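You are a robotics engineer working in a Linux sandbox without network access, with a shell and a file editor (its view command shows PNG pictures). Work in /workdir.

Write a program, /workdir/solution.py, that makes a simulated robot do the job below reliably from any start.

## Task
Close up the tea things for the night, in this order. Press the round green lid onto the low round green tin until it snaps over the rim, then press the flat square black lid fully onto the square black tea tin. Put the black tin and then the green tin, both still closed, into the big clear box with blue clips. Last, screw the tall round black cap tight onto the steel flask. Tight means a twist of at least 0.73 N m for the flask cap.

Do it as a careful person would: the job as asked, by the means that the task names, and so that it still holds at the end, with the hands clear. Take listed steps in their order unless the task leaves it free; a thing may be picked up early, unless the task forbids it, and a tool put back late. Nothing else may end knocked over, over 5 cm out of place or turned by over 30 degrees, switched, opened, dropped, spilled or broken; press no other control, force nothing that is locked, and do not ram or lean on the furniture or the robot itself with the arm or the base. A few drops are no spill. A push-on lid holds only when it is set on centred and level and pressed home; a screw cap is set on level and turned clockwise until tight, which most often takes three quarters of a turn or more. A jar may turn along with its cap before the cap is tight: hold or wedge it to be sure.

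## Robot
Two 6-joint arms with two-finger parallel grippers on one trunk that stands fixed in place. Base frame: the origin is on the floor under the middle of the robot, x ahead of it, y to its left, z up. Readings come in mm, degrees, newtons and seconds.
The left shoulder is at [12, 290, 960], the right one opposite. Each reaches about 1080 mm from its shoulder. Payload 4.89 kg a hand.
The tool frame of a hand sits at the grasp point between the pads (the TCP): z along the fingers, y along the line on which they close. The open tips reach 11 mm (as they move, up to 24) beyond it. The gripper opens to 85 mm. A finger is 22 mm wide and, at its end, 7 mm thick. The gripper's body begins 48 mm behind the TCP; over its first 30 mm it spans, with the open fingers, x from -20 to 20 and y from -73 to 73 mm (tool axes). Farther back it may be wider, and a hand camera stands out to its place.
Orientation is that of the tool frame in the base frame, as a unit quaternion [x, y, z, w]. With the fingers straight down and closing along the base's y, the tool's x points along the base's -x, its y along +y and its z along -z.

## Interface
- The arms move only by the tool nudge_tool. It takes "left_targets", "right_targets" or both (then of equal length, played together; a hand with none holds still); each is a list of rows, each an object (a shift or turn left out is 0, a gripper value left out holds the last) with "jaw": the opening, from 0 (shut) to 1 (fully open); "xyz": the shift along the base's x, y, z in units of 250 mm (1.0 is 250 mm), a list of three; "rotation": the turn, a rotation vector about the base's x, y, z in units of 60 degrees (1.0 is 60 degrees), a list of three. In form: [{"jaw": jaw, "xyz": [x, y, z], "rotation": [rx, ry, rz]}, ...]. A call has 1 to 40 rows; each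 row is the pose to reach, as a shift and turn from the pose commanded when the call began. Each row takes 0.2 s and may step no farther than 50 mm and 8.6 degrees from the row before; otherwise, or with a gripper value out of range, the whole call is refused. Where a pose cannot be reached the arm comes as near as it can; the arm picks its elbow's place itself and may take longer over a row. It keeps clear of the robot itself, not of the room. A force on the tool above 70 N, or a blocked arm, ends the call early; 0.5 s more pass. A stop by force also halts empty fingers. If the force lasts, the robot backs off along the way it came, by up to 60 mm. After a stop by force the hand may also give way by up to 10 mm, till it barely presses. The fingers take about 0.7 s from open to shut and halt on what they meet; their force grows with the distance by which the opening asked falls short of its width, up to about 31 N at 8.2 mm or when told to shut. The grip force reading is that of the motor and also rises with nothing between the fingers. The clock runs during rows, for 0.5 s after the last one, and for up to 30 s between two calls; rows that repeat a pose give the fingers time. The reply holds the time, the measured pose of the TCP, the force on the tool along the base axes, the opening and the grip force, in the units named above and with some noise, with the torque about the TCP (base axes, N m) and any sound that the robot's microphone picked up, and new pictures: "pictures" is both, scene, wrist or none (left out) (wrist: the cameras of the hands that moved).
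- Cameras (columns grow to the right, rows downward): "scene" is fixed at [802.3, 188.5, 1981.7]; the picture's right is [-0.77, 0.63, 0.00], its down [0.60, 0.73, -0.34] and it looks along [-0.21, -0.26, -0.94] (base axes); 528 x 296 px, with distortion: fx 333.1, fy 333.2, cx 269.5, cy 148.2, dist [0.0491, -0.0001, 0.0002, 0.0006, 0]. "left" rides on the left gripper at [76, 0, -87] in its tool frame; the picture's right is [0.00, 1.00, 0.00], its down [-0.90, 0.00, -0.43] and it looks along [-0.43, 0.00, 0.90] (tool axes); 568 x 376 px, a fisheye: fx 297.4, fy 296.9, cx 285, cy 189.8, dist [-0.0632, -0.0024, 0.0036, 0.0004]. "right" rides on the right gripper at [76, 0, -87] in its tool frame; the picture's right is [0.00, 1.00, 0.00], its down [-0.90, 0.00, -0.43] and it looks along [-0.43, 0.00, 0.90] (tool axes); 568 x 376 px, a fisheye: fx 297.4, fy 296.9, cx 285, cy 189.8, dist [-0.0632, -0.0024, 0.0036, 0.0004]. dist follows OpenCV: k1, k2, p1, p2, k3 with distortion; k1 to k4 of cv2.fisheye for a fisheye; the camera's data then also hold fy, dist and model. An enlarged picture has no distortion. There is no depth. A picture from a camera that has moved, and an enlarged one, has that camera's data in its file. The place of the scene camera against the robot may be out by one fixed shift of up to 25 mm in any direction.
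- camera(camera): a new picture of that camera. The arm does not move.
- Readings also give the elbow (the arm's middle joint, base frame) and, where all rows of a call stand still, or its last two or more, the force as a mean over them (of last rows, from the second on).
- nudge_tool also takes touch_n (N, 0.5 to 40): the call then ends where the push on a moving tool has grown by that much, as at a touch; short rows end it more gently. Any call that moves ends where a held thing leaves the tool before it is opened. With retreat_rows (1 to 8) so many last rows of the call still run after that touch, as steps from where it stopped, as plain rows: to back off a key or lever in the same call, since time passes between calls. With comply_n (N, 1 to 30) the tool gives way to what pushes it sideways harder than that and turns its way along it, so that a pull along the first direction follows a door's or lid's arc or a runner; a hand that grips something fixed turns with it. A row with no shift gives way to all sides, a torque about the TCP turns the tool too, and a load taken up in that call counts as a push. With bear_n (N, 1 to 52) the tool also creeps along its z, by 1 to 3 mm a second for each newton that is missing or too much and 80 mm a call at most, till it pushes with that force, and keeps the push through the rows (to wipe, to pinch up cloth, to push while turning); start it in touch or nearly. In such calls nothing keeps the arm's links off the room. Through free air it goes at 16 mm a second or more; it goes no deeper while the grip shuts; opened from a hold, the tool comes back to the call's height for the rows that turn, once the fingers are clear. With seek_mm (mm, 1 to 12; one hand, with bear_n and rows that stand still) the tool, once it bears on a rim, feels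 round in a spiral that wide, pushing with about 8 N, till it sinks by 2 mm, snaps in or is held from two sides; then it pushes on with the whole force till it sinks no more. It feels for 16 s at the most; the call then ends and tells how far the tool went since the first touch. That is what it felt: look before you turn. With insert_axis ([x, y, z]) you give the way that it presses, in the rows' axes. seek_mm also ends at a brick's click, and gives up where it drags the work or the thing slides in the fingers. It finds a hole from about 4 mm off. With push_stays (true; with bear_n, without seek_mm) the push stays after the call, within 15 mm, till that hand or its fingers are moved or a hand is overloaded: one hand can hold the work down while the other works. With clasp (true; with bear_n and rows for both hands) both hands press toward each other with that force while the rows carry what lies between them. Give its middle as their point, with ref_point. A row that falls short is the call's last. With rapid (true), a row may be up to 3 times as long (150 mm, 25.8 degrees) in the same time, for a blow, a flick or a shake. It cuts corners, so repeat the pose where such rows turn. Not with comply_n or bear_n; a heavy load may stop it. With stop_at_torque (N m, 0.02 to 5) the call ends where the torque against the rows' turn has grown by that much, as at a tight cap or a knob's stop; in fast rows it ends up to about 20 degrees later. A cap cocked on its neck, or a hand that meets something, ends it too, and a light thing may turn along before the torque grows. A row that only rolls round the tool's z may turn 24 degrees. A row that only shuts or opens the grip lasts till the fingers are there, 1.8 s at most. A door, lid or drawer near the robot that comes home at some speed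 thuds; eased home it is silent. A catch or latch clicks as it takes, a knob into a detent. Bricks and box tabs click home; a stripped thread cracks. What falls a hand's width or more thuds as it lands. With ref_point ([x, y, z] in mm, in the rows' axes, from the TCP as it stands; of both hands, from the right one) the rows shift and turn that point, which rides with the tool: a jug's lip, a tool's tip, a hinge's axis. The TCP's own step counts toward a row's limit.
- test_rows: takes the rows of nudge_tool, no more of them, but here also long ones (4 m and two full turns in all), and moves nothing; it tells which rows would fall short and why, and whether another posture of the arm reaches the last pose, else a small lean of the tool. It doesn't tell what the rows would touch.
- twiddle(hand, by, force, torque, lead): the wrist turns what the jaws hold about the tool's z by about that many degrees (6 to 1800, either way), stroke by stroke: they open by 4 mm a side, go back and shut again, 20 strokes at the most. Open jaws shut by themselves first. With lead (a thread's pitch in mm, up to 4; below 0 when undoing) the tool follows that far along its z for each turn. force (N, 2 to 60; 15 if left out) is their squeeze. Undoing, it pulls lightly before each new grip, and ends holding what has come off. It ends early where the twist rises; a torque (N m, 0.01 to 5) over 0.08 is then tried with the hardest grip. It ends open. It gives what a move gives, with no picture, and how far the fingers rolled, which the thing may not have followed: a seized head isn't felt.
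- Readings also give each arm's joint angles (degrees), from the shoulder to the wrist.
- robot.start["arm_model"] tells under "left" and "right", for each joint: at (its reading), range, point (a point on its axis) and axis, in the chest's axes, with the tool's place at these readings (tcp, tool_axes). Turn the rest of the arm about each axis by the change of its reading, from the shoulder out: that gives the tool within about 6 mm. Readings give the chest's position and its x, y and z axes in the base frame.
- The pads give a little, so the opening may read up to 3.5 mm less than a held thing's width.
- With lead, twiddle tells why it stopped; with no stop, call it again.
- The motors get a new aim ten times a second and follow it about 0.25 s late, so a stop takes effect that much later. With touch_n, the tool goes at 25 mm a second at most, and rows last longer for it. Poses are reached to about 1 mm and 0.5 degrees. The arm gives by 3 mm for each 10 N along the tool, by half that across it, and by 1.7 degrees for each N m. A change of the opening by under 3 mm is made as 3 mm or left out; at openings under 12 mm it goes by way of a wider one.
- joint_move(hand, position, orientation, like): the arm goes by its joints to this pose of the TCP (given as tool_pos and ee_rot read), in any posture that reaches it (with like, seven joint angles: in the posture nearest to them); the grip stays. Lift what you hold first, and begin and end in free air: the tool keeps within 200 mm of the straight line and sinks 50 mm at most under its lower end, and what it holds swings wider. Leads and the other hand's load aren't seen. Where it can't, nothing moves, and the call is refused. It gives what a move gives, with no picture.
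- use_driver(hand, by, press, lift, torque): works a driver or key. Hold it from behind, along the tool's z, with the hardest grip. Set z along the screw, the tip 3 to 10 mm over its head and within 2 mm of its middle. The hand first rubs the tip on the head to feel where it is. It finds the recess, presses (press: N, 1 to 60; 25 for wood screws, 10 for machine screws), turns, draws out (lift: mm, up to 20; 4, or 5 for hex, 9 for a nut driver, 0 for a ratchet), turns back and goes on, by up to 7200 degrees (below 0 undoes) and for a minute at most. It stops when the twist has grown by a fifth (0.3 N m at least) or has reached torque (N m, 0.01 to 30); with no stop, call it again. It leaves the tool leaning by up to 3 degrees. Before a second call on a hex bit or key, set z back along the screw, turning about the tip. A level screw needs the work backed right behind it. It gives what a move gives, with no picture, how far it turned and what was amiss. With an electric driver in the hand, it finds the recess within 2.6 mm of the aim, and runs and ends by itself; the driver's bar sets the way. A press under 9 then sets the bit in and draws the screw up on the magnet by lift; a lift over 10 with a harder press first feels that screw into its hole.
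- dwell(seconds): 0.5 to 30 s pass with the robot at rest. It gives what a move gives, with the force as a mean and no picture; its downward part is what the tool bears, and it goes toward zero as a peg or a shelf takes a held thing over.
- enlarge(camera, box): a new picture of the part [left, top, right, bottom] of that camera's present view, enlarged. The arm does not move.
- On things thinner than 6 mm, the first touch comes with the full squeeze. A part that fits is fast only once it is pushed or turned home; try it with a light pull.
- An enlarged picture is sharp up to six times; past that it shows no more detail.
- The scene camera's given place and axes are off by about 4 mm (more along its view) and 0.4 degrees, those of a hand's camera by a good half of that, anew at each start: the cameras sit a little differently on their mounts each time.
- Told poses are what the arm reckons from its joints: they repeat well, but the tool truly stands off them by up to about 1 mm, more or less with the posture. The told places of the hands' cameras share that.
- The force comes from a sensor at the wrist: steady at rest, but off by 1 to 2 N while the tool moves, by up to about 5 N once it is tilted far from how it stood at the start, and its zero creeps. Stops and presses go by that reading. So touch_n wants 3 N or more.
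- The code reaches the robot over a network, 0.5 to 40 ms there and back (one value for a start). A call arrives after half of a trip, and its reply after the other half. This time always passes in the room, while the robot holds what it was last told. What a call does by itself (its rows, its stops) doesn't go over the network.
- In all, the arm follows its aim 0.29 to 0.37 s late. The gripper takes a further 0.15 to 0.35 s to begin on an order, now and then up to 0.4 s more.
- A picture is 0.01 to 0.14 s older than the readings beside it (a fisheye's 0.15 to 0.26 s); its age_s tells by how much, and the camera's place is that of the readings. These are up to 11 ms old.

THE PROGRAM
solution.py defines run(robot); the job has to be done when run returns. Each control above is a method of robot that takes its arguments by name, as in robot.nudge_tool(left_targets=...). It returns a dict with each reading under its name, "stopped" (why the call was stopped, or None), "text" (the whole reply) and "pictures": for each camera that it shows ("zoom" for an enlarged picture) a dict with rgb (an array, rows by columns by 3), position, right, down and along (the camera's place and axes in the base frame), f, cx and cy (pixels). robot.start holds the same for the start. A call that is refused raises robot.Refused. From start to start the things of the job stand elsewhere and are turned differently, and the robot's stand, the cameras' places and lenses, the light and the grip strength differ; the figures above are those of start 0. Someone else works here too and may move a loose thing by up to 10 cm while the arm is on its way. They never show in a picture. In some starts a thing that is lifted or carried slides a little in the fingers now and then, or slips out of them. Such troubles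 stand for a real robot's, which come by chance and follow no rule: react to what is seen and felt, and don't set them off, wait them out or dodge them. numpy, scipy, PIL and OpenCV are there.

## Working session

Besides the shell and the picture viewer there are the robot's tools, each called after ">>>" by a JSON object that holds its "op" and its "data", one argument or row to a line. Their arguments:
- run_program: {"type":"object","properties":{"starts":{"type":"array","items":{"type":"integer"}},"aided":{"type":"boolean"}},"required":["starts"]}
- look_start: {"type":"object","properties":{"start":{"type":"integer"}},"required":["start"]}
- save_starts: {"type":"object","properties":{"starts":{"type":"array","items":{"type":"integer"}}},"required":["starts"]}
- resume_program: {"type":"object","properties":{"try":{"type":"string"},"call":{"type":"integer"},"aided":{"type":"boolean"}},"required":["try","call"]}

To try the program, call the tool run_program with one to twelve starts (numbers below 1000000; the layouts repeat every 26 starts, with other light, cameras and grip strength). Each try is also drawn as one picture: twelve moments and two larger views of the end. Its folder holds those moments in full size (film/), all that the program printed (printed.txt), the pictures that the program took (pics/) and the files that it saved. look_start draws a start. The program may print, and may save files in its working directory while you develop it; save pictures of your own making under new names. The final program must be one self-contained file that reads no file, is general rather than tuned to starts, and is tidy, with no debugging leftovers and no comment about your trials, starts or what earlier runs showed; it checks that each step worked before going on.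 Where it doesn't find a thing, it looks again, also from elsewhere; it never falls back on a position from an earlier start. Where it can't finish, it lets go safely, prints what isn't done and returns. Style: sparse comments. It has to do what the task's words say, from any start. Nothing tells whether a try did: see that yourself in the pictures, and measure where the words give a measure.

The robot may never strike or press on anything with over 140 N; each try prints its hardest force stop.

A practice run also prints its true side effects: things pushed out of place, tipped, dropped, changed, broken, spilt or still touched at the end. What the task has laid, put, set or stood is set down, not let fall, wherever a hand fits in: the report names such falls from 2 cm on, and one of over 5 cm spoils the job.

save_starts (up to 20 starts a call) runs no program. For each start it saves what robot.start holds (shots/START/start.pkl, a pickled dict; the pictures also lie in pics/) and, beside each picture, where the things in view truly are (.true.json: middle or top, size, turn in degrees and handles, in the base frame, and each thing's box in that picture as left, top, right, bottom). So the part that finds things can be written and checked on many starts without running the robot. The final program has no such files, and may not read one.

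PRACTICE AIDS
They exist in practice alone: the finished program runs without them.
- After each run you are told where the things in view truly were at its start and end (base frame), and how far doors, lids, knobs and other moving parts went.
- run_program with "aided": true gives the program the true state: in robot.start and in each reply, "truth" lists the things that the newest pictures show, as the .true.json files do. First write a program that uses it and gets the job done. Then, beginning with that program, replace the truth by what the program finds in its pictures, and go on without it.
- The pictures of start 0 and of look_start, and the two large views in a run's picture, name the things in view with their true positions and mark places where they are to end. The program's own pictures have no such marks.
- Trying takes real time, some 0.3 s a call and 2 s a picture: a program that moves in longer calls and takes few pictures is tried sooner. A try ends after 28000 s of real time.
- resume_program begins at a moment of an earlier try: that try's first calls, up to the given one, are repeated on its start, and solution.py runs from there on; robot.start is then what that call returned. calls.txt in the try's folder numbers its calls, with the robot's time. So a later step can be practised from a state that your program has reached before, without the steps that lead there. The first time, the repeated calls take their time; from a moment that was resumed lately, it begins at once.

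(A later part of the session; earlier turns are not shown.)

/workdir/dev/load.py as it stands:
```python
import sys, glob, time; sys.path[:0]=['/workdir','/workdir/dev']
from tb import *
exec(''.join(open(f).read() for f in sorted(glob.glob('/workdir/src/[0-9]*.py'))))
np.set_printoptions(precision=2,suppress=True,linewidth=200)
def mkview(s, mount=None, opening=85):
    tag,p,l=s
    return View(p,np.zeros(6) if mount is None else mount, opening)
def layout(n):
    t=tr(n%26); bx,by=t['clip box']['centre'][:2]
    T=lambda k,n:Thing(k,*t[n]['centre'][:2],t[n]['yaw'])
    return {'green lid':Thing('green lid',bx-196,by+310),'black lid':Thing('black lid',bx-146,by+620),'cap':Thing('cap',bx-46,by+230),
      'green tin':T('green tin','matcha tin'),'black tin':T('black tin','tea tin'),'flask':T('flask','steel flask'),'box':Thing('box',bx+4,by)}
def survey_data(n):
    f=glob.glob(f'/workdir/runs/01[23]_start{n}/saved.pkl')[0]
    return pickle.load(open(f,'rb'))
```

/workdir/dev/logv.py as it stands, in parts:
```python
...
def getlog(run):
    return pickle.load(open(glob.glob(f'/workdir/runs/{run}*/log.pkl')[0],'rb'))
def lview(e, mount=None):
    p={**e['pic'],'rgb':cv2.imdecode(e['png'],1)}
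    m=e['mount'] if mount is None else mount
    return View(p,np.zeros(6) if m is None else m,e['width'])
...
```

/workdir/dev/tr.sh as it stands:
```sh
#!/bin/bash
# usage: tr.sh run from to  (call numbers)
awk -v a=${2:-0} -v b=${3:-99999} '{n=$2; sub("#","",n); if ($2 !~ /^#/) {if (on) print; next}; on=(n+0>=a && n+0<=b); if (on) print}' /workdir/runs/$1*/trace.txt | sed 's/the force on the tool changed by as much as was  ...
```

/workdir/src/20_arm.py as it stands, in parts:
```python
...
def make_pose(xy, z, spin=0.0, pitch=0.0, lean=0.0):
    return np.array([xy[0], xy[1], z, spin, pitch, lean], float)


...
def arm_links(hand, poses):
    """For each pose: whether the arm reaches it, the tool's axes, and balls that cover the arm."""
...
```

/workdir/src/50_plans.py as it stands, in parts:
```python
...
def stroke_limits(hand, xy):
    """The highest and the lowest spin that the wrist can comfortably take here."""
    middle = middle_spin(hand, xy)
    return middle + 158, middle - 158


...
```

>>> {"op": "run_program", "data": {
  "starts": [0,13,18,17],
  "aided": true
}}

```text
start 0: the program ran to its end; ended at 274 s after 147 calls; force stops 0; side effects: none; picture: runs/019_start0/film.png
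truly, at the start (base frame, mm): matcha tin middle [563.0, 86.0, 872.0], turned -176.0 degrees; tea tin middle [753.0, 196.0, 906.0], turned 65.0 degrees; clip box middle [796.0, -350.0, 900.0], turned -90.0 degrees; steel flask middle [939.0, -90.0, 990.0], turned 61.0 degrees
truly, at the end (base frame, mm): matcha tin middle [564.0, 87.0, 872.0], turned -176.0 degrees; tea tin middle [753.0, 196.0, 906.0], turned 65.0 degrees; clip box middle [796.0, -350.0, 900.0], turned -90.0 degrees; steel flask middle [939.0, -90.0, 990.0], turned 61.0 degrees
truly, parts that move: left box clip turns from 0 (shut) to 198 (open) degrees: 196.7 at the start, 196.7 to 196.7 on the way, 196.7 at the end; middle bench drawer slides from 0 (shut) to 340 (open) mm: 0 at the start, 0 to 0 on the way, 0 at the end
[126s #59] Trouble: the left arm was stopped in row 6 (left hand): the held thing left the tool; the commanded pose is now the measured one.
[256s #139] Trouble: the black lid does not go onto the black tin.
[274s #147] Not done: closing the black tin, putting the black tin into the box, putting the green tin into the box, screwing the cap onto the flask, putting the flask back.
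[274s #147] cpu 16s pictures 34

start 13: the program ran to its end; ended at 635 s after 315 calls; force stops 0; side effects: none; picture: runs/019_start13/film.png
truly, at the start (base frame, mm): matcha tin middle [494.0, 424.0, 872.0], turned -113.0 degrees; tea tin middle [811.0, 297.0, 906.0], turned -73.0 degrees; clip box middle [746.0, -250.0, 900.0], turned -90.0 degrees; steel flask middle [743.0, 185.0, 990.0], turned 64.0 degrees; matcha tin lid middle [550.0, 60.0, 856.0], turned -90.0 degrees
truly, at the end (base frame, mm): matcha tin middle [759.0, -273.0, 883.0], turned 82.0 degrees; tea tin middle [661.0, -205.0, 910.0], turned -90.0 degrees; clip box middle [746.0, -250.0, 900.0], turned -90.0 degrees; steel flask middle [741.0, 185.0, 990.0], turned 67.0 degrees
truly, parts that move: left box clip turns from 0 (shut) to 198 (open) degrees: 196.7 at the start, 196.7 to 196.7 on the way, 196.7 at the end; right box clip turns from 0 (shut) to 198 (open) degrees: 196.7 at the start, 196.7 to 196.7 on the way, 196.7 at the end; middle bench drawer slides from 0 (shut) to 340 (open) mm: 0 at the start, 0 to 0 on the way, 0 at the end; left bench drawer slides from 0 (shut) to 340 (open) mm: 0 at the start, 0 to 0 on the way, 0 at the end
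[434s #214] Trouble: the right hand has no room at the cap.
[635s #315] Done.
[635s #315] cpu 30s pictures 51

start 18: the program ran to its end; ended at 577 s after 260 calls; force stops 0; side effects: none; picture: runs/019_start18/film.png
truly, at the start (base frame, mm): matcha tin middle [660.0, 200.0, 872.0], turned 108.0 degrees; tea tin middle [861.0, 120.0, 906.0], turned -66.0 degrees; clip box middle [846.0, -300.0, 900.0], turned -90.0 degrees; steel flask middle [755.0, 59.0, 990.0], turned -8.0 degrees
truly, at the end (base frame, mm): matcha tin middle [857.0, -325.0, 883.0], turned -57.0 degrees; tea tin middle [761.0, -255.0, 910.0], turned 179.0 degrees; clip box middle [846.0, -300.0, 900.0], turned -90.0 degrees; steel flask middle [661.0, 50.0, 990.0], turned -15.0 degrees
truly, parts that move: left box clip turns from 0 (shut) to 198 (open) degrees: 196.7 at the start, 196.7 to 196.7 on the way, 196.7 at the end; middle bench drawer slides from 0 (shut) to 340 (open) mm: 0 at the start, 0 to 0 on the way, 0 at the end; left bench drawer slides from 0 (shut) to 340 (open) mm: 0 at the start, 0 to 0 on the way, 0 at the end; right box clip turns from 0 (shut) to 198 (open) degrees: 196.7 at the start, 196.7 to 196.7 on the way, 196.7 at the end
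[441s #200] Trouble: the right hand has no room at the cap.
[551s #249] Trouble: the right hand has no room at the cap.
[578s #260] Not done: screwing the cap onto the flask, putting the flask back.
[578s #260] cpu 29s pictures 50

start 17: the program ran to its end; ended at 579 s after 281 calls; force stops 0; side effects: none; picture: runs/019_start17/film.png
truly, at the start (base frame, mm): matcha tin middle [369.0, 146.0, 872.0], turned -10.0 degrees; tea tin middle [788.0, 303.0, 906.0], turned 144.0 degrees; clip box middle [546.0, -350.0, 900.0], turned -90.0 degrees; steel flask middle [817.0, -177.0, 990.0], turned 137.0 degrees; left box clip middle [550.0, -237.0, 922.0], turned to 196.7 degrees (shut 0.0, open 198.0); flask cap middle [500.0, -120.0, 873.0], turned -90.0 degrees; matcha tin lid middle [350.0, -40.0, 856.0], turned -90.0 degrees; paper-wrapped straw middle [572.0, -349.0, 857.0], turned 0.0 degrees; china spoon middle [478.0, -386.0, 859.0], turned 178.0 degrees
truly, at the end (base frame, mm): matcha tin middle [554.0, -374.0, 883.0], turned 50.0 degrees; tea tin middle [461.0, -305.0, 910.0], turned 90.0 degrees; clip box middle [546.0, -350.0, 900.0], turned -90.0 degrees; steel flask middle [749.0, -100.0, 990.0], turned 137.0 degrees; whisk tube lid middle [400.0, 800.0, 949.0], turned -90.0 degrees; lid middle [461.0, -305.0, 961.0], turned 180.0 degrees; right box clip middle [550.0, -464.0, 922.0], turned to 196.7 degrees (shut 0.0, open 198.0); bamboo whisk middle [400.0, 800.0, 902.0], turned -90.0 degrees; whisk tube middle [400.0, 800.0, 901.0], turned -90.0 degrees
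truly, parts that move: left box clip turns from 0 (shut) to 198 (open) degrees: 196.7 at the start, 196.7 to 196.7 on the way, 196.7 at the end; right box clip turns from 0 (shut) to 198 (open) degrees: 196.7 at the start, 196.7 to 196.7 on the way, 196.7 at the end; middle bench drawer slides from 0 (shut) to 340 (open) mm: 0 at the start, 0 to 0 on the way, 0 at the end
[423s #213] Trouble: the right hand has no room at the cap.
[549s #267] Trouble: the right hand has no room at the cap.
[579s #281] Not done: screwing the cap onto the flask, putting the flask back.
[579s #281] cpu 29s pictures 52
```

```bash
cd /workdir && W=190 dev/tr.sh 019_start0 50 140 | grep -v "fit green\|fit closed green"
```

```text
 112.2 #51 . left [563.7, 87.0, 941.0, -29.8, -0.0, 0.1] w85.2 g0.1 F[-0.2, 0.2, -0.4] Mz-0.01 
 112.2 #51 press -> -0.10
 112.2 #51 close_tin black tin
 112.2 #51 fetch black lid black lid(751.0,195.0,y-27.0,f948.0) black tin
 112.2 #51 take left black lid 12
 112.2 #51 grip_from_above left black lid 12 None
 114.7 #53 . pic14 left at [675.0, 255.5, 944.7, -27.0, 0.1, -0.1] black tin[753.0, 196.0, 906.0]y65.0t0 black lid[650.0, 270.0, 859.0]y-90.0t0
 114.7 #53 . fit black lid [650.52, 270.26, 867.38, -0.35] q1.00
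 114.7 #53 recognise View black lid -> black lid(650.5,270.3,y-0.4,f850.0)
 114.7 #53 grasp left black lid [649.4, 270.3, 865.0, -0.4, 12.0, 0.0] 28 4
 120.6 #56 . left [649.8, 270.0, 865.1, -0.4, 12.0, 0.3] w85.2 g0.1 F[-0.1, 0.2, -0.4] Mz-0.04 
 122.2 #57 . left [649.9, 270.2, 865.3, -0.4, 12.2, 0.3] w81.6 g30.8 F[0.7, 0.7, 2.6] Mz-0.01 
 122.2 #57 grasp -> True
 122.2 #57 lift left black lid 30
 124.3 #58 lift -> True
 124.3 #58 fetch -> left
 124.3 #58 set_on left black tin 5 [650.0, 270.0, 895.5, -0.5, 12.0, 0.4]
 126.1 #59 . left [653.4, 267.3, 986.8, -1.3, 12.2, 0.1] w40.8 g2.2 F[-0.3, 0.0, -0.8] Mz-0.03 row 6: the held thing left the tool
Trouble: the left arm was stopped in row 6: the held thing left the tool; the commanded pose is now the measured one.
 126.1 #59 make_safe 
 128.4 #60 . left [653.3, 267.2, 986.9, -1.2, 12.2, 0.2] w85.2 g0.2 F[0.2, 0.0, -0.4] Mz-0.03 
 134.1 #62 survey (black lid,black tin,box,cap,flask,green tin)
 137.2 #64 . pic15 right at [430.2, -229.3, 1300.5, -0.1, 0.0, -0.2] 
 139.9 #66 . pic16 right at [680.5, -209.6, 1300.1, -0.3, 14.8, 0.1] cap[750.0, -120.0, 873.0]y-90.0t0
 149.4 #69 . pic17 right at [789.4, -119.5, 1340.4, 164.7, -35.0, -0.2] 
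 159.7 #73 . pic18 left at [429.7, 230.0, 1299.3, -0.3, 0.1, 0.0] 
 162.4 #75 . pic19 left at [680.3, 210.1, 1300.0, -0.4, 14.9, 0.0] black tin[753.0, 196.0, 906.0]y65.0t0
 170.4 #78 . pic20 left at [789.7, 119.8, 1339.7, -165.1, -35.0, 0.0] black tin[753.0, 196.0, 906.0]y65.0t0
 170.4 #78 identify (View,View,View,View,View,View) (black lid,black tin,box,cap,flask,green tin) -> {closed green tin(565.0,87.0,y0.0,f850.0), black lid(658.0,360.0,y-3.0,f850.0), cap(751.0
 170.4 #78 close_tin black tin
 170.4 #78 fetch black lid black lid(754.0,195.0,y-27.0,f948.0) black tin
 170.4 #78 take left black lid 12
 170.4 #78 grip_from_above left black lid 12 None
 183.6 #81 . pic21 left at [667.5, 359.7, 949.1, -3.1, 11.8, -0.0] black lid[656.0, 361.0, 859.0]y87.0t180
 183.6 #81 . fit black lid [657.0, 362.58, 867.38, -3.44] q0.80
 183.6 #81 recognise View black lid -> black lid(657.0,362.6,y-3.4,f850.0)
 183.6 #81 grasp left black lid [655.9, 362.6, 865.0, -3.4, 12.0, 0.0] 28 4
 191.8 #87 . left [655.9, 363.2, 864.9, -3.2, 11.8, -0.2] w85.2 g0.0 F[0.9, -0.1, 0.1] Mz-0.02 
 193.9 #88 . left [655.9, 363.2, 865.1, -3.2, 11.8, -0.1] w81.6 g30.2 F[0.7, -0.2, 0.3] Mz-0.03 
 193.9 #88 grasp -> True
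 193.9 #88 lift left black lid 30
 196.0 #89 lift -> True
 196.0 #89 fetch -> left
 196.0 #89 set_on left black tin 5 [655.8, 362.7, 894.9, -3.3, 12.0, -0.1]
 200.3 #91 . pic22 left at [785.6, 179.4, 1072.3, -26.9, 12.3, -0.0] black tin[753.0, 196.0, 906.0]y65.0t0 black lid[786.0, 179.0, 1066.0]y63.0t179
 200.3 #91 . fit black lid [0.1, 0.0, -0.0, 0.36] q0.90
 200.3 #91 . fit black lid [0.12, 0.0, -0.0, 0.35] q0.90
 200.3 #91 . fit black tin [753.12, 196.4, 962.37, -25.49] q1.00
 200.3 #91 recognise View black tin -> black tin(753.1,196.4,y-25.5,f850.0)
 200.3 #91 hover left black lid(753.1,196.4,y-25.5,f948.0) black tin [655.8, 362.7, 894.9, -3.3, 12.0, -0.1]
 202.7 #93 . pic23 left at [752.0, 197.1, 993.2, -25.4, 11.8, -0.0] black tin[753.0, 196.0, 906.0]y65.0t0 black lid[753.0, 197.0, 987.0]y65.0t180
 202.7 #93 . fit black lid [-0.14, -0.0, 0.0, 0.25] q0.90
 203.9 #94 hover -> [752.1, 196.9, 963.1, -25.3, 11.8, -0.1]
 203.9 #94 lower left [752.1, 196.9, 963.1, -25.3, 11.8, -0.1]
 205.0 #95 . left [751.9, 196.8, 983.3, -25.4, 11.8, -0.0] w81.6 g30.8 F[0.5, 0.0, -0.2] Mz-0.03 
 207.3 #96 . left [751.9, 196.7, 978.2, -25.4, 11.8, -0.0] w81.6 g30.1 F[-0.3, 0.1, -0.2] Mz-0.03 row 9: TOUCH
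 207.3 #96 lower -> 15.10
 207.3 #97 . pic24 left at [751.9, 196.7, 978.2, -25.4, 11.8, -0.0] black tin[753.0, 196.0, 906.0]y65.0t0 black lid[752.0, 197.0, 972.0]y65.0t180
 207.3 #97 . fit black lid [0.15, 0.0, -0.0, 0.26] q0.91
 207.3 #97 . fit black lid [0.17, 0.0, -0.0, 0.24] q0.90
 208.9 #98 lower left [750.9, 197.4, 963.1, -25.3, 11.8, -0.1]
 212.1 #100 . left [751.1, 197.3, 978.2, -25.4, 11.8, -0.0] w81.6 g30.5 F[-0.3, -0.2, 0.5] Mz-0.02 row 8: TOUCH
 212.1 #100 lower -> 15.10
 212.1 #101 . pic25 left at [751.1, 197.3, 978.2, -25.4, 11.8, -0.0] black tin[753.0, 196.0, 906.0]y65.0t0 black lid[752.0, 197.0, 972.0]y65.0t180
 212.1 #101 . fit black lid [-0.09, 0.0, -0.0, 0.23] q0.88
 213.7 #102 lower left [753.3, 196.3, 963.1, -25.3, 11.8, -0.1]
 219.9 #107 . left [752.7, 196.2, 978.5, -25.3, 12.2, 0.0] w81.6 g30.9 F[0.9, -0.1, 0.9] Mz-0.03 row 7: TOUCH
 219.9 #107 lower -> 15.40
 219.9 #108 . pic26 left at [752.7, 196.2, 978.5, -25.3, 12.2, 0.0] black tin[753.0, 196.0, 906.0]y65.0t0 black lid[753.0, 196.0, 972.0]y65.0t180
 219.9 #108 . fit black lid [0.32, 0.0, -0.0, 0.25] q0.94
 219.9 #108 . fit black lid [0.34, 0.0, -0.0, 0.23] q0.92
 221.5 #109 lower left [752.6, 198.1, 963.1, -25.3, 11.8, -0.1]
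 227.5 #114 . left [752.5, 197.5, 978.2, -25.3, 11.8, -0.3] w81.6 g30.6 F[0.0, 0.0, 0.4] Mz-0.01 row 6: TOUCH
 227.5 #114 lower -> 15.10
 227.5 #115 . pic27 left at [752.5, 197.5, 978.2, -25.3, 11.8, -0.3] black tin[753.0, 196.0, 906.0]y65.0t0 black lid[753.0, 197.0, 972.0]y65.0t180
 227.5 #115 . fit black lid [0.06, 0.0, -0.0, 0.24] q0.84
 227.5 #115 . fit black lid [0.1, 0.0, -0.0, 0.23] q0.84
 229.2 #116 lower left [751.5, 195.7, 963.1, -25.3, 11.8, -0.1]
 232.3 #118 . left [751.2, 196.0, 978.3, -25.3, 11.9, -0.1] w81.6 g30.4 F[0.1, -0.1, 0.7] Mz-0.04 row 8: TOUCH
 232.3 #118 lower -> 15.20
 232.3 #119 . pic28 left at [751.2, 196.0, 978.3, -25.3, 11.9, -0.1] black tin[753.0, 196.0, 906.0]y65.0t0 black lid[752.0, 196.0, 972.0]y65.0t180
 232.3 #119 . fit black lid [0.26, 0.0, -0.0, 0.17] q0.88
 232.3 #119 . fit black lid [0.28, 0.0, -0.0, 0.17] q0.88
 233.9 #120 lower left [751.5, 198.6, 963.1, -25.3, 11.8, -0.1]
 237.0 #122 . left [751.5, 198.3, 978.6, -25.5, 11.8, 0.2] w81.6 g30.6 F[-0.5, -0.3, 0.7] Mz0.0 row 7: TOUCH
 237.0 #122 lower -> 15.50
 237.0 #123 . pic29 left at [751.5, 198.3, 978.6, -25.5, 11.8, 0.2] black tin[753.0, 196.0, 906.0]y65.0t0 black lid[752.0, 198.0, 972.0]y65.0t180
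 237.0 #123 . fit black lid [-0.01, -0.0, 0.0, 0.21] q0.84
 238.6 #124 lower left [752.7, 195.1, 963.1, -25.3, 11.8, -0.1]
 243.9 #128 . left [752.9, 194.8, 978.3, -25.3, 11.7, -0.3] w81.6 g30.4 F[-0.4, 0.0, 1.1] Mz-0.02 row 8: TOUCH
 243.9 #128 lower -> 15.20
 243.9 #129 . pic30 left at [752.9, 194.8, 978.3, -25.3, 11.7, -0.3] black tin[753.0, 196.0, 906.0]y65.0t0 black lid[753.0, 195.0, 972.0]y65.0t180
 243.9 #129 . fit black lid [-0.27, -0.0, 0.0, 0.24] q0.95
 243.9 #129 . fit black lid [-0.26, -0.0, 0.0, 0.24] q0.95
 245.5 #130 lower left [753.8, 197.5, 963.1, -25.3, 11.8, -0.1]
 248.6 #132 . left [754.1, 197.5, 978.2, -25.3, 11.8, -0.2] w81.6 g30.7 F[-0.3, -0.1, 0.8] Mz-0.01 row 7: TOUCH
 248.6 #132 lower -> 15.10
 248.6 #133 . pic31 left at [754.1, 197.5, 978.2, -25.3, 11.8, -0.2] black tin[753.0, 196.0, 906.0]y65.0t0 black lid[755.0, 197.0, 972.0]y65.0t180
 248.6 #133 . fit black lid [-0.25, -0.0, 0.0, 0.16] q0.90
 248.6 #133 . fit black lid [-0.24, -0.0, 0.0, 0.15] q0.89
 250.2 #134 lower left [750.4, 196.3, 963.1, -25.3, 11.8, -0.1]
 254.5 #137 . left [750.5, 196.4, 978.2, -25.3, 11.8, -0.2] w81.6 g30.5 F[-0.3, -1.2, 0.6] Mz0.01 row 8: TOUCH
 254.5 #137 lower -> 15.10
 254.5 #138 . pic32 left at [750.5, 196.4, 978.2, -25.3, 11.8, -0.2] black tin[753.0, 196.0, 906.0]y65.0t0 black lid[751.0, 196.0, 972.0]y65.0t180
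 254.5 #138 . fit black lid [-0.45, -0.0, 0.0, 0.17] q0.88
Trouble: the black lid does not go onto the black tin.
 256.5 #139 make_safe 
 256.5 #139 set_down left black lid(657.0,362.6,y-3.4,f850.0)
 256.5 #139 hover left black lid(657.0,362.6,y-3.4,f850.0)
```

```bash
cd /workdir && W=190 dev/tr.sh 019_start13 160 320 | grep -v "\. fit cap \[-"
```

```text
 354.4 #164 . left [741.1, 184.9, 1045.2, -9.1, 75.8, 1.4] w85.2 g0.1 F[-1.7, 1.6, -0.9] Mz-0.22 
 356.0 #165 . left [741.0, 184.6, 1045.2, -9.0, 75.8, 1.5] w76.0 g27.7 F[-1.6, 1.1, -0.4] Mz-0.23 
 356.0 #165 grasp -> True
 356.0 #165 flask_station (left) -> (left,[598.1, 110.5, 1045.0, -15.0, 76.0, 0.0],flask(600.0,110.0,y0.0,f850.0))
 356.0 #165 move_flask left flask(600.0,110.0,y0.0,f850.0) <function Job.cap_flask.<locals>.<lambda> at 0x7f68a9ec8fe0>
 356.0 #165 carry_flask left [598.1, 110.5, 1045.0, -15.0, 76.0, 0.0]
 357.2 #166 weight left -> 0.63
 357.2 #166 lift left flask 18
 359.4 #167 lift -> True
 360.4 #168 weight left -> 1.66
 360.4 #168 leave left 850.00
 362.4 #169 . left [741.4, 185.3, 1063.7, -8.8, 75.9, 1.2] w85.2 g0.1 F[-1.5, 1.7, -1.6] Mz-0.25 
 364.8 #170 carry_flask -> False
 364.8 #170 hold_flask left
 368.6 #172 . pic36 left at [768.8, 181.0, 1207.1, -7.3, 0.2, 0.1] flask[743.0, 187.0, 990.0]y67.0t0
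 368.6 #172 . fit flask [743.34, 187.06, 1129.03, 0.0] q0.99
 368.6 #172 recognise View flask -> flask(743.3,187.1,y-0.1,f850.0)
 372.7 #174 . pic37 left at [651.2, 198.8, 1044.4, -6.7, 75.9, -0.7] flask[743.0, 187.0, 990.0]y67.0t0
 372.7 #174 . fit flask [742.89, 186.76, 1129.0, -0.07] q0.96
 372.7 #174 grasp left flask [741.4, 187.3, 1045.0, -7.5, 76.0, 0.0] 90.00 3
 381.9 #179 . left [741.3, 187.5, 1045.1, -7.3, 76.3, -0.5] w84.8 g0.2 F[-2.1, 0.8, -1.4] Mz-0.11 
 383.5 #180 . left [741.2, 187.3, 1045.2, -7.3, 76.4, -0.4] w75.1 g27.6 F[-2.0, 0.8, -1.4] Mz-0.18 
 383.5 #180 grasp -> True
 383.5 #180 carry_flask left [598.1, 110.5, 1045.0, -15.0, 76.0, 0.0]
 384.5 #181 weight left -> 1.42
 384.5 #181 lift left flask 18
 386.1 #182 lift -> True
 387.1 #183 weight left -> 5.67
 389.7 #185 weight left -> 5.21
 392.3 #187 weight left -> 4.95
 394.9 #189 weight left -> 5.33
 397.5 #191 weight left -> 5.27
 400.1 #193 weight left -> 5.71
 402.6 #195 weight left -> 5.63
 405.2 #197 weight left -> 5.61
 407.8 #199 weight left -> 5.78
 410.6 #200 . left [598.1, 110.5, 1045.4, -14.3, 75.9, -0.4] w75.1 g27.7 F[-1.0, 1.6, -4.6] Mz-0.21 row 11: TOUCH
 410.6 #200 renew_grip left
 412.2 #201 . left [598.1, 110.6, 1045.4, -14.4, 75.9, -0.4] w84.8 g0.1 F[-1.2, 1.3, -1.1] Mz-0.13 
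 415.4 #203 . left [597.7, 110.2, 1045.6, -14.5, 76.1, -0.4] w75.1 g27.6 F[-1.2, 0.6, 1.6] Mz-0.17 
 415.4 #203 carry_flask -> True
 415.4 #203 take right cap 0 [600.0, 110.0, 0.0, 192.3, 0.0, 0.0]
 415.4 #203 grip_from_above right cap 0 [600.0, 110.0, 0.0, 192.3, 0.0, 0.0]
 421.8 #206 . pic38 right at [673.3, -18.9, 971.4, 179.8, -0.2, 0.3] cap[700.0, -20.0, 873.0]y-90.0t0
 421.8 #206 . fit cap [699.97, -19.61, 894.39, -0.0] q0.97
 421.8 #206 recognise View cap -> cap(700.0,-19.6,y0.0,f850.0)
 421.8 #206 grasp right cap [700.0, -19.6, 880.0, 180.0, 0.0, 0.0] 39 4
 430.0 #212 . right [700.4, -19.4, 880.2, 179.9, -0.1, 0.1] w85.2 g0.2 F[0.7, 0.0, 0.5] Mz0.02 
 431.8 #213 . right [700.2, -19.5, 880.5, 179.9, -0.1, -0.0] w74.8 g27.9 F[1.0, -0.7, 0.6] Mz0.01 
 431.8 #213 grasp -> True
 431.8 #213 lift right cap 30
 433.8 #214 lift -> True
 433.8 #214 set_on right flask 8 [600.0, 110.0, 0.0, 192.3, 0.0, 0.0]
Trouble: the right hand has no room at the cap.
 433.8 #214 make_safe 
 435.4 #215 . left [597.8, 110.3, 1045.1, -14.5, 76.2, -0.3] w84.8 g0.2 F[-1.2, 1.5, -1.1] Mz-0.19 
 437.8 #216 set_down right cap(700.0,-19.6,y0.0,f850.0)
 437.8 #216 hover right cap(700.0,-19.6,y0.0,f850.0)
 439.2 #218 . pic39 right at [700.1, -19.3, 895.4, 179.5, -0.6, 0.1] cap[700.0, -19.0, 888.0]y-90.0t1
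 440.3 #219 hover -> [700.2, -19.6, 880.5, 179.9, -0.1, -0.0]
 440.3 #219 lower right [700.2, -19.6, 880.5, 179.9, -0.1, -0.0]
 445.2 #221 . right [700.1, -19.5, 880.8, 179.9, -0.1, -0.0] w74.8 g27.3 F[-0.2, -0.4, 1.4] Mz0.02 row 17: TOUCH
 445.2 #221 lower -> 0.30
 445.2 #221 leave right 850.00
 446.8 #222 . right [700.0, -19.5, 880.8, 179.9, -0.1, -0.0] w84.8 g0.0 F[0.0, 0.2, 0.8] Mz0.03 
 461.6 #226 survey (box,cap,flask)
 464.6 #228 . pic40 right at [429.9, -230.1, 1299.2, 0.1, 0.2, 0.1] 
 467.2 #230 . pic41 right at [680.5, -209.8, 1299.5, -0.0, 14.9, 0.2] green tin[759.0, -273.0, 883.0]y82.0t0 black tin[661.0, -205.0, 910.0]y-90.0t0 green lid[759.0, -273.0, 902.0]y105.0t0 b
 476.5 #233 . pic42 right at [790.6, -120.3, 1339.4, 165.2, -34.7, 0.3] 
 486.5 #237 . pic43 left at [430.3, 229.8, 1299.7, -0.1, -0.0, 0.0] 
 489.1 #239 . pic44 left at [680.4, 209.6, 1299.8, 0.0, 14.8, 0.0] flask[599.0, 110.0, 990.0]y60.0t0
 497.0 #242 . pic45 left at [790.7, 119.6, 1339.5, -165.2, -35.0, -0.2] 
 497.0 #242 identify (View,View,View,View,View,View) (box,cap,flask) -> {cap(700.0,-21.0,y0.0,f850.0), box(751.0,-252.0,y0.0,f850.0), flask(601.0,111.0,y0.0,f850.0)}
 497.0 #242 cap_flask 
 497.0 #242 flask_station (left,right) -> (left,[599.1, 111.5, 1045.0, -15.0, 76.0, 0.0],flask(601.0,111.0,y0.0,f850.0))
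 497.0 #242 hold_flask left
 508.7 #245 . pic46 left at [626.6, 103.9, 1206.4, -15.1, -0.2, -0.1] flask[599.0, 110.0, 990.0]y60.0t0
 508.7 #245 . fit flask [599.15, 110.21, 1129.01, 0.0] q0.99
 508.7 #245 recognise View flask -> flask(599.2,110.2,y0.0,f850.0)
 512.8 #247 . pic47 left at [511.0, 134.2, 1045.2, -15.6, 75.9, 0.3] flask[599.0, 110.0, 990.0]y60.0t0
 512.8 #247 . fit flask [598.98, 109.77, 1129.0, -0.0] q0.85
 512.8 #247 grasp left flask [597.2, 110.7, 1045.0, -15.0, 76.0, 0.0] 90.00 3
 523.0 #253 . left [596.5, 110.5, 1044.9, -15.2, 76.4, 0.6] w84.8 g0.2 F[-1.8, 1.5, -1.0] Mz-0.17 
 524.6 #254 . left [597.3, 110.3, 1045.1, -15.2, 76.4, 0.6] w75.1 g27.5 F[-1.5, 1.1, -0.7] Mz-0.21 
 524.6 #254 grasp -> True
 524.6 #254 flask_station (left) -> (left,[597.2, 110.7, 1045.0, -15.0, 76.0, 0.0],flask(599.2,110.2,y0.0,f850.0))
 524.6 #254 move_flask left flask(599.2,110.2,y0.0,f850.0) <function Job.cap_flask.<locals>.<lambda> at 0x7f68a9ebb060>
 524.6 #254 take right cap 0 [599.2, 110.2, 0.0, 192.3, 0.0, 0.0]
 524.6 #254 grip_from_above right cap 0 [599.2, 110.2, 0.0, 192.3, 0.0, 0.0]
 531.3 #257 . pic48 right at [673.8, -21.2, 971.8, 180.1, 0.3, 0.2] cap[700.0, -19.0, 873.0]y-90.0t0
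 531.3 #257 . fit cap [699.66, -18.8, 894.42, 0.0] q0.96
 531.3 #257 recognise View cap -> cap(699.7,-18.8,y0.0,f850.0)
 531.3 #257 grasp right cap [699.7, -18.8, 880.0, 180.0, 0.0, 0.0] 39 4
 539.5 #263 . right [699.5, -19.0, 879.8, 180.1, -0.3, -0.2] w84.8 g0.1 F[0.0, 0.3, 0.8] Mz0.02 
 541.3 #264 . right [699.5, -18.9, 879.8, 180.1, -0.3, -0.2] w74.8 g28.2 F[0.4, 0.4, 1.3] Mz0.01 
 541.3 #264 grasp -> True
 541.3 #264 lift right cap 30
 543.3 #265 lift -> True
 543.3 #265 set_on right flask 8 [599.2, 110.2, 0.0, 192.3, 0.0, 0.0]
 548.7 #267 . pic49 right at [543.8, 95.2, 1228.8, 195.2, 0.0, 0.2] flask[599.0, 110.0, 990.0]y60.0t0 cap[544.0, 95.0, 1222.0]y-75.0t1
 548.7 #267 . fit flask [599.14, 110.26, 1129.02, 0.0] q1.00
 548.7 #267 recognise View flask -> flask(599.1,110.3,y0.0,f850.0)
 548.7 #267 hover right cap(599.1,110.3,y0.0,f1111.0) flask [599.2, 110.2, 0.0, 192.3, 0.0, 0.0]
 550.9 #269 . pic50 right at [598.8, 110.0, 1174.1, 195.2, -0.5, 0.1] flask[599.0, 110.0, 990.0]y60.0t0 cap[599.0, 110.0, 1168.0]y-75.0t0
 552.1 #270 hover -> [599.0, 110.3, 1140.8, 195.1, -0.3, -0.2]
 552.1 #270 lower right [599.0, 110.3, 1140.8, 195.1, -0.3, -0.2]
 557.2 #275 . right [599.4, 110.3, 1160.3, 195.2, -0.0, -0.2] w74.8 g27.2 F[-0.5, -0.7, -0.1] Mz0.03 
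 561.7 #276 . right [599.3, 109.9, 1143.2, 195.2, -0.0, -0.2] w74.8 g27.7 F[0.3, -1.3, 0.6] Mz0.0 row 20: TOUCH
 561.7 #276 lower -> 2.40
 561.7 #276 tighten right
 567.1 #277 . right [599.1, 110.2, 1142.0, 99.2, -0.2, -0.1] w74.8 g28.4 F[-0.7, -0.9, 4.6] Mz0.08 
 572.6 #278 . right [599.8, 110.4, 1141.1, 3.1, -0.4, -0.4] w74.8 g28.3 F[-1.0, -3.2, 4.5] Mz0.08 
 576.2 #279 . right [599.8, 110.1, 1140.4, -53.2, -0.2, -0.4] w74.8 g27.3 F[-0.3, 0.2, 0.6] Mz-0.48 row 16: the torque grew by the amount asked
 577.4 #280 . right [599.7, 110.1, 1140.3, -54.7, -0.2, -0.2] w74.8 g27.4 F[-0.5, -1.0, -0.5] Mz0.39 
 578.5 #281 . right [599.7, 109.9, 1140.3, -57.6, -0.1, -0.3] w74.8 g27.8 F[0.0, -2.2, -0.2] Mz0.63 
 579.8 #282 . right [599.4, 109.8, 1140.3, -61.1, -0.1, -0.3] w74.8 g27.5 F[-0.5, -0.8, 0.1] Mz0.81 
 581.0 #283 . right [599.5, 109.9, 1140.3, -64.2, -0.1, -0.3] w74.8 g28.1 F[-1.1, -0.7, 0.1] Mz0.95 
 582.6 #284 . right [599.5, 109.9, 1140.2, -64.2, -0.2, -0.3] w85.2 g0.1 F[-0.2, -0.8, -0.1] Mz0.02 
 584.4 #285 put_flask_back 
 589.2 #286 renew_grip left
 590.8 #287 . left [597.4, 110.6, 1045.2, -16.1, 76.3, 0.9] w84.8 g0.0 F[-0.9, 1.8, -1.7] Mz-0.24 
 593.8 #289 . left [597.4, 110.6, 1045.2, -16.2, 76.3, 0.9] w75.1 g27.6 F[-0.7, 1.6, -1.6] Mz-0.28 
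 593.8 #289 move_flask left closed flask(742.9,185.0,y0.0,f850.0) <function Job.put_flask_back.<locals>.unturning_grip at 0x7f68a9ebbd80>
 593.8 #289 carry_flask left [740.9, 185.3, 1045.0, -7.5, 76.0, 0.0]
 594.8 #290 weight left -> 1.42
 594.8 #290 lift left flask 18
 596.4 #291 lift -> True
 597.4 #292 weight left -> 6.25
 600.0 #294 weight left -> 5.98
 602.5 #296 weight left -> 6.19
 605.2 #298 weight left -> 5.95
 607.8 #300 weight left -> 5.73
 610.4 #302 weight left -> 5.43
 612.9 #304 weight left -> 5.93
 615.5 #306 weight left -> 5.41
 618.1 #308 weight left -> 5.39
 620.9 #309 . left [740.3, 184.9, 1045.4, -8.0, 76.0, 0.6] w75.1 g28.0 F[-0.9, 1.5, -4.1] Mz-0.21 row 11: TOUCH
 620.9 #309 renew_grip left
 622.5 #310 . left [740.3, 184.9, 1045.4, -8.0, 76.0, 0.6] w84.8 g0.1 F[-0.8, 1.4, -0.7] Mz-0.2 
 625.5 #312 . left [740.4, 184.4, 1045.5, -8.1, 76.0, 0.5] w75.1 g27.5 F[-2.1, 0.9, 1.7] Mz-0.21 
 625.5 #312 carry_flask -> True
 627.5 #313 . left [740.4, 184.6, 1045.1, -8.1, 76.0, 0.5] w85.2 g0.0 F[-1.1, 1.4, -0.9] Mz-0.2 
 629.8 #314 make_safe 
Done.
cpu 30s pictures 51
```

```bash
cd /workdir/dev && cat > t20.py <<'EOF'
from logv import *
for xy in [(600,110),(599.2,110.2),(660,50),(750,-100),(630,80)]:
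    xy=np.array(xy,float)
    print(xy,[(z,int(arm_links('right',np.array([make_pose(xy,z,stroke_limits('right',xy)[0]-10)]))[0][0])) for z in range(1190,1260,10)])
EOF
python t20.py; cd ..; W=190 dev/tr.sh 019_start17 170 215 | grep -v "weight"; W=190 dev/tr.sh 019_start18 0 200 | grep -E "fetch|relay|Trouble|set_down|lower ->|press ->|weight"
```

```text
[600. 110.] [(1190, 1), (1200, 1), (1210, 0), (1220, 0), (1230, 0), (1240, 0), (1250, 0)]
[599.2 110.2] [(1190, 1), (1200, 1), (1210, 1), (1220, 0), (1230, 0), (1240, 0), (1250, 0)]
[660.  50.] [(1190, 1), (1200, 1), (1210, 0), (1220, 0), (1230, 0), (1240, 0), (1250, 0)]
[ 750. -100.] [(1190, 1), (1200, 1), (1210, 0), (1220, 0), (1230, 0), (1240, 0), (1250, 0)]
[630.  80.] [(1190, 1), (1200, 1), (1210, 0), (1220, 0), (1230, 0), (1240, 0), (1250, 0)]
 338.6 #170 . right [553.5, -373.7, 898.6, 105.6, 0.2, -0.4] w78.8 g21.5 F[0.7, -0.4, 1.9] Mz0.01 row 15: TOUCH
 338.6 #170 lower -> 7.20
 338.6 #170 leave right
 340.0 #171 . right [553.5, -373.7, 898.6, 105.6, 0.2, -0.4] w85.2 g0.0 F[0.8, -0.5, 1.2] Mz0.01 
 344.6 #174 . pic36 right at [553.8, -368.8, 1142.5, 105.6, 0.3, 0.2] green tin[554.0, -374.0, 883.0]y50.0t0 black tin[461.0, -305.0, 910.0]y90.0t0 green lid[554.0, -374.0, 902.0]y-30.0t0 bl
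 344.6 #174 . fit box(548.5,-350.1,y0.0,f850.0) q0.85
 344.6 #174 recognise View box -> box(548.5,-350.1,y0.0,f850.0)
 348.2 #176 . pic37 right at [543.0, -337.2, 1021.7, 105.5, -11.8, 0.2] green tin[554.0, -374.0, 883.0]y50.0t0 black tin[461.0, -305.0, 910.0]y90.0t0 green lid[554.0, -374.0, 902.0]y-30.0t0 
 348.2 #176 . fit closed green tin [553.21, -374.01, 907.8, -0.0] q0.95
 348.2 #176 recognise View green tin -> closed green tin(553.2,-374.0,y60.2,f860.6)
 348.2 #176 cap_flask 
 348.2 #176 flask_station (left,right) -> (left,[748.3, -99.0, 1045.0, -30.0, 76.0, 0.0],flask(750.0,-100.0,y0.0,f850.0))
 352.8 #177 hold_flask left
 358.3 #179 . pic38 left at [795.3, -112.3, 1176.5, 104.6, -35.8, -0.5] flask[817.0, -177.0, 990.0]y137.0t0
 358.3 #179 . fit flask [817.12, -176.64, 1128.95, -0.0] q1.00
 358.3 #179 recognise View flask -> flask(817.1,-176.6,y0.0,f850.0)
 368.0 #182 . pic39 left at [736.2, -130.4, 1045.1, -30.2, 76.0, -0.1] flask[817.0, -177.0, 990.0]y137.0t0
 368.0 #182 . fit flask [813.2, -174.95, 1129.0, -0.0] q0.85
 368.0 #182 grasp left flask [815.4, -175.6, 1045.0, -30.0, 76.0, 0.0] 90.00 3
 377.6 #187 . left [815.2, -175.9, 1044.8, -30.2, 75.9, 0.0] w85.2 g0.0 F[1.5, -1.1, -2.7] Mz0.02 
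 379.5 #188 . left [815.0, -175.7, 1044.8, -30.2, 76.0, 0.2] w75.7 g21.9 F[1.9, -2.5, -2.4] Mz0.09 
 379.5 #188 grasp -> True
 379.5 #188 flask_station (left) -> (left,[748.3, -99.0, 1045.0, -30.0, 76.0, 0.0],flask(750.0,-100.0,y0.0,f850.0))
 379.5 #188 move_flask left flask(750.0,-100.0,y0.0,f850.0) <function Job.cap_flask.<locals>.<lambda> at 0x7f8a654c8ae0>
 379.5 #188 carry_flask left [748.3, -99.0, 1045.0, -30.0, 76.0, 0.0]
 380.7 #189 lift left flask 18
 382.3 #190 lift -> True
 399.6 #202 . left [747.5, -99.1, 1045.0, -30.3, 76.1, 0.2] w75.7 g21.9 F[3.0, -1.4, -5.3] Mz-0.07 row 12: TOUCH
 399.6 #202 renew_grip left
 401.3 #203 . left [747.5, -99.1, 1045.0, -30.3, 76.1, 0.2] w85.2 g0.0 F[2.6, -1.6, -2.4] Mz-0.01 
 404.4 #205 . left [747.5, -99.1, 1045.1, -30.3, 76.1, 0.2] w75.7 g22.0 F[2.5, -1.3, -2.5] Mz0.01 
 404.4 #205 carry_flask -> True
 404.4 #205 take right cap 0 [750.0, -100.0, 0.0, 172.7, 0.0, 0.0]
 404.4 #205 grip_from_above right cap 0 [750.0, -100.0, 0.0, 172.7, 0.0, 0.0]
 411.4 #208 . pic40 right at [456.2, -119.4, 964.6, 179.7, -11.7, 0.1] cap[500.0, -120.0, 873.0]y-90.0t0
 411.4 #208 . fit cap [499.77, -120.0, 894.37, -0.0] q1.00
 411.4 #208 recognise View cap -> cap(499.8,-120.0,y0.0,f850.0)
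 411.4 #208 grasp right cap [499.8, -120.0, 880.0, 135.0, 0.0, 0.0] 39 4
 419.4 #211 . right [500.0, -120.2, 880.6, 134.9, 0.3, 0.1] w85.2 g0.0 F[0.2, -0.7, 1.4] Mz0.03 
 421.0 #212 . right [499.5, -120.3, 880.2, 134.9, -0.0, 0.1] w74.4 g21.8 F[1.0, -0.4, 1.3] Mz0.01 
 421.0 #212 grasp -> True
 421.0 #212 lift right cap 30
 423.1 #213 lift -> True
 423.1 #213 set_on right flask 8 [750.0, -100.0, 0.0, 172.7, 0.0, 0.0]
Trouble: the right hand has no room at the cap.
 423.1 #213 make_safe 
 424.8 #214 . left [747.5, -99.1, 1045.0, -30.3, 76.1, 0.2] w85.2 g0.0 F[2.4, -0.7, -2.3] Mz-0.1 
 427.2 #215 set_down right cap(499.8,-120.0,y0.0,f850.0)
 427.2 #215 hover right cap(499.8,-120.0,y0.0,f850.0)
 43.8 #18 fetch green lid green lid(658.0,198.0,y0.0,f885.0) green tin
 84.2 #33 fetch -> left
 98.5 #39 lower -> 1.00
 119.0 #50 press -> -0.80
 119.0 #50 fetch black lid black lid(859.0,120.0,y21.0,f948.0) black tin
 130.8 #56 fetch -> left
 148.7 #63 lower -> 1.30
 170.9 #74 press -> 0.80
 205.7 #88 fetch black tin closed black tin(760.5,-255.3,y0.3,f853.7)
 205.7 #88 relay black tin closed black tin(760.5,-255.3,y0.3,f853.7) None -> closed black tin(660.0,-40.0,y23.7,f850.0)
 205.7 #88 fetch black tin closed black tin(660.0,-40.0,y23.7,f850.0)
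 228.8 #95 fetch -> left
 228.8 #95 set_down left closed black tin(660.0,-40.0,y23.7,f850.0)
 249.6 #103 lower -> -2.48
 253.2 #105 fetch black tin closed black tin(760.5,-255.3,y0.3,f853.7) None
 276.9 #115 fetch -> right
 276.9 #115 fetch -> right
 299.7 #126 lower -> 0.40
 309.5 #132 fetch green tin closed green tin(856.6,-324.1,y0.2,f853.7)
 331.8 #143 fetch -> right
 359.6 #154 lower -> 5.52
 397.8 #173 weight left -> 0.13
 400.5 #175 weight left -> 4.80
 403.2 #177 weight left -> 4.04
 405.9 #179 weight left -> 4.27
 408.6 #181 weight left -> 4.26
 411.3 #183 weight left -> 4.24
 414.0 #185 weight left -> 4.01
Trouble: the right hand has no room at the cap.
```

```bash
cd /workdir/dev && cat > t21.py <<'EOF'
from logv import *
L=getlog('019_start0')
ims=[cv2.resize(lview(L[i]).camera['rgb'],None,fx=1.4,fy=1.4,interpolation=cv2.INTER_CUBIC) for i in (14,21,22,19)]
cv2.imwrite('/workdir/pics/a.png',cv2.cvtColor(np.vstack([np.hstack(ims[:2]),np.hstack(ims[2:])]),cv2.COLOR_RGB2BGR))
EOF
rm -f ../pics/a.png; python t21.py
```

```text
(no output)
```

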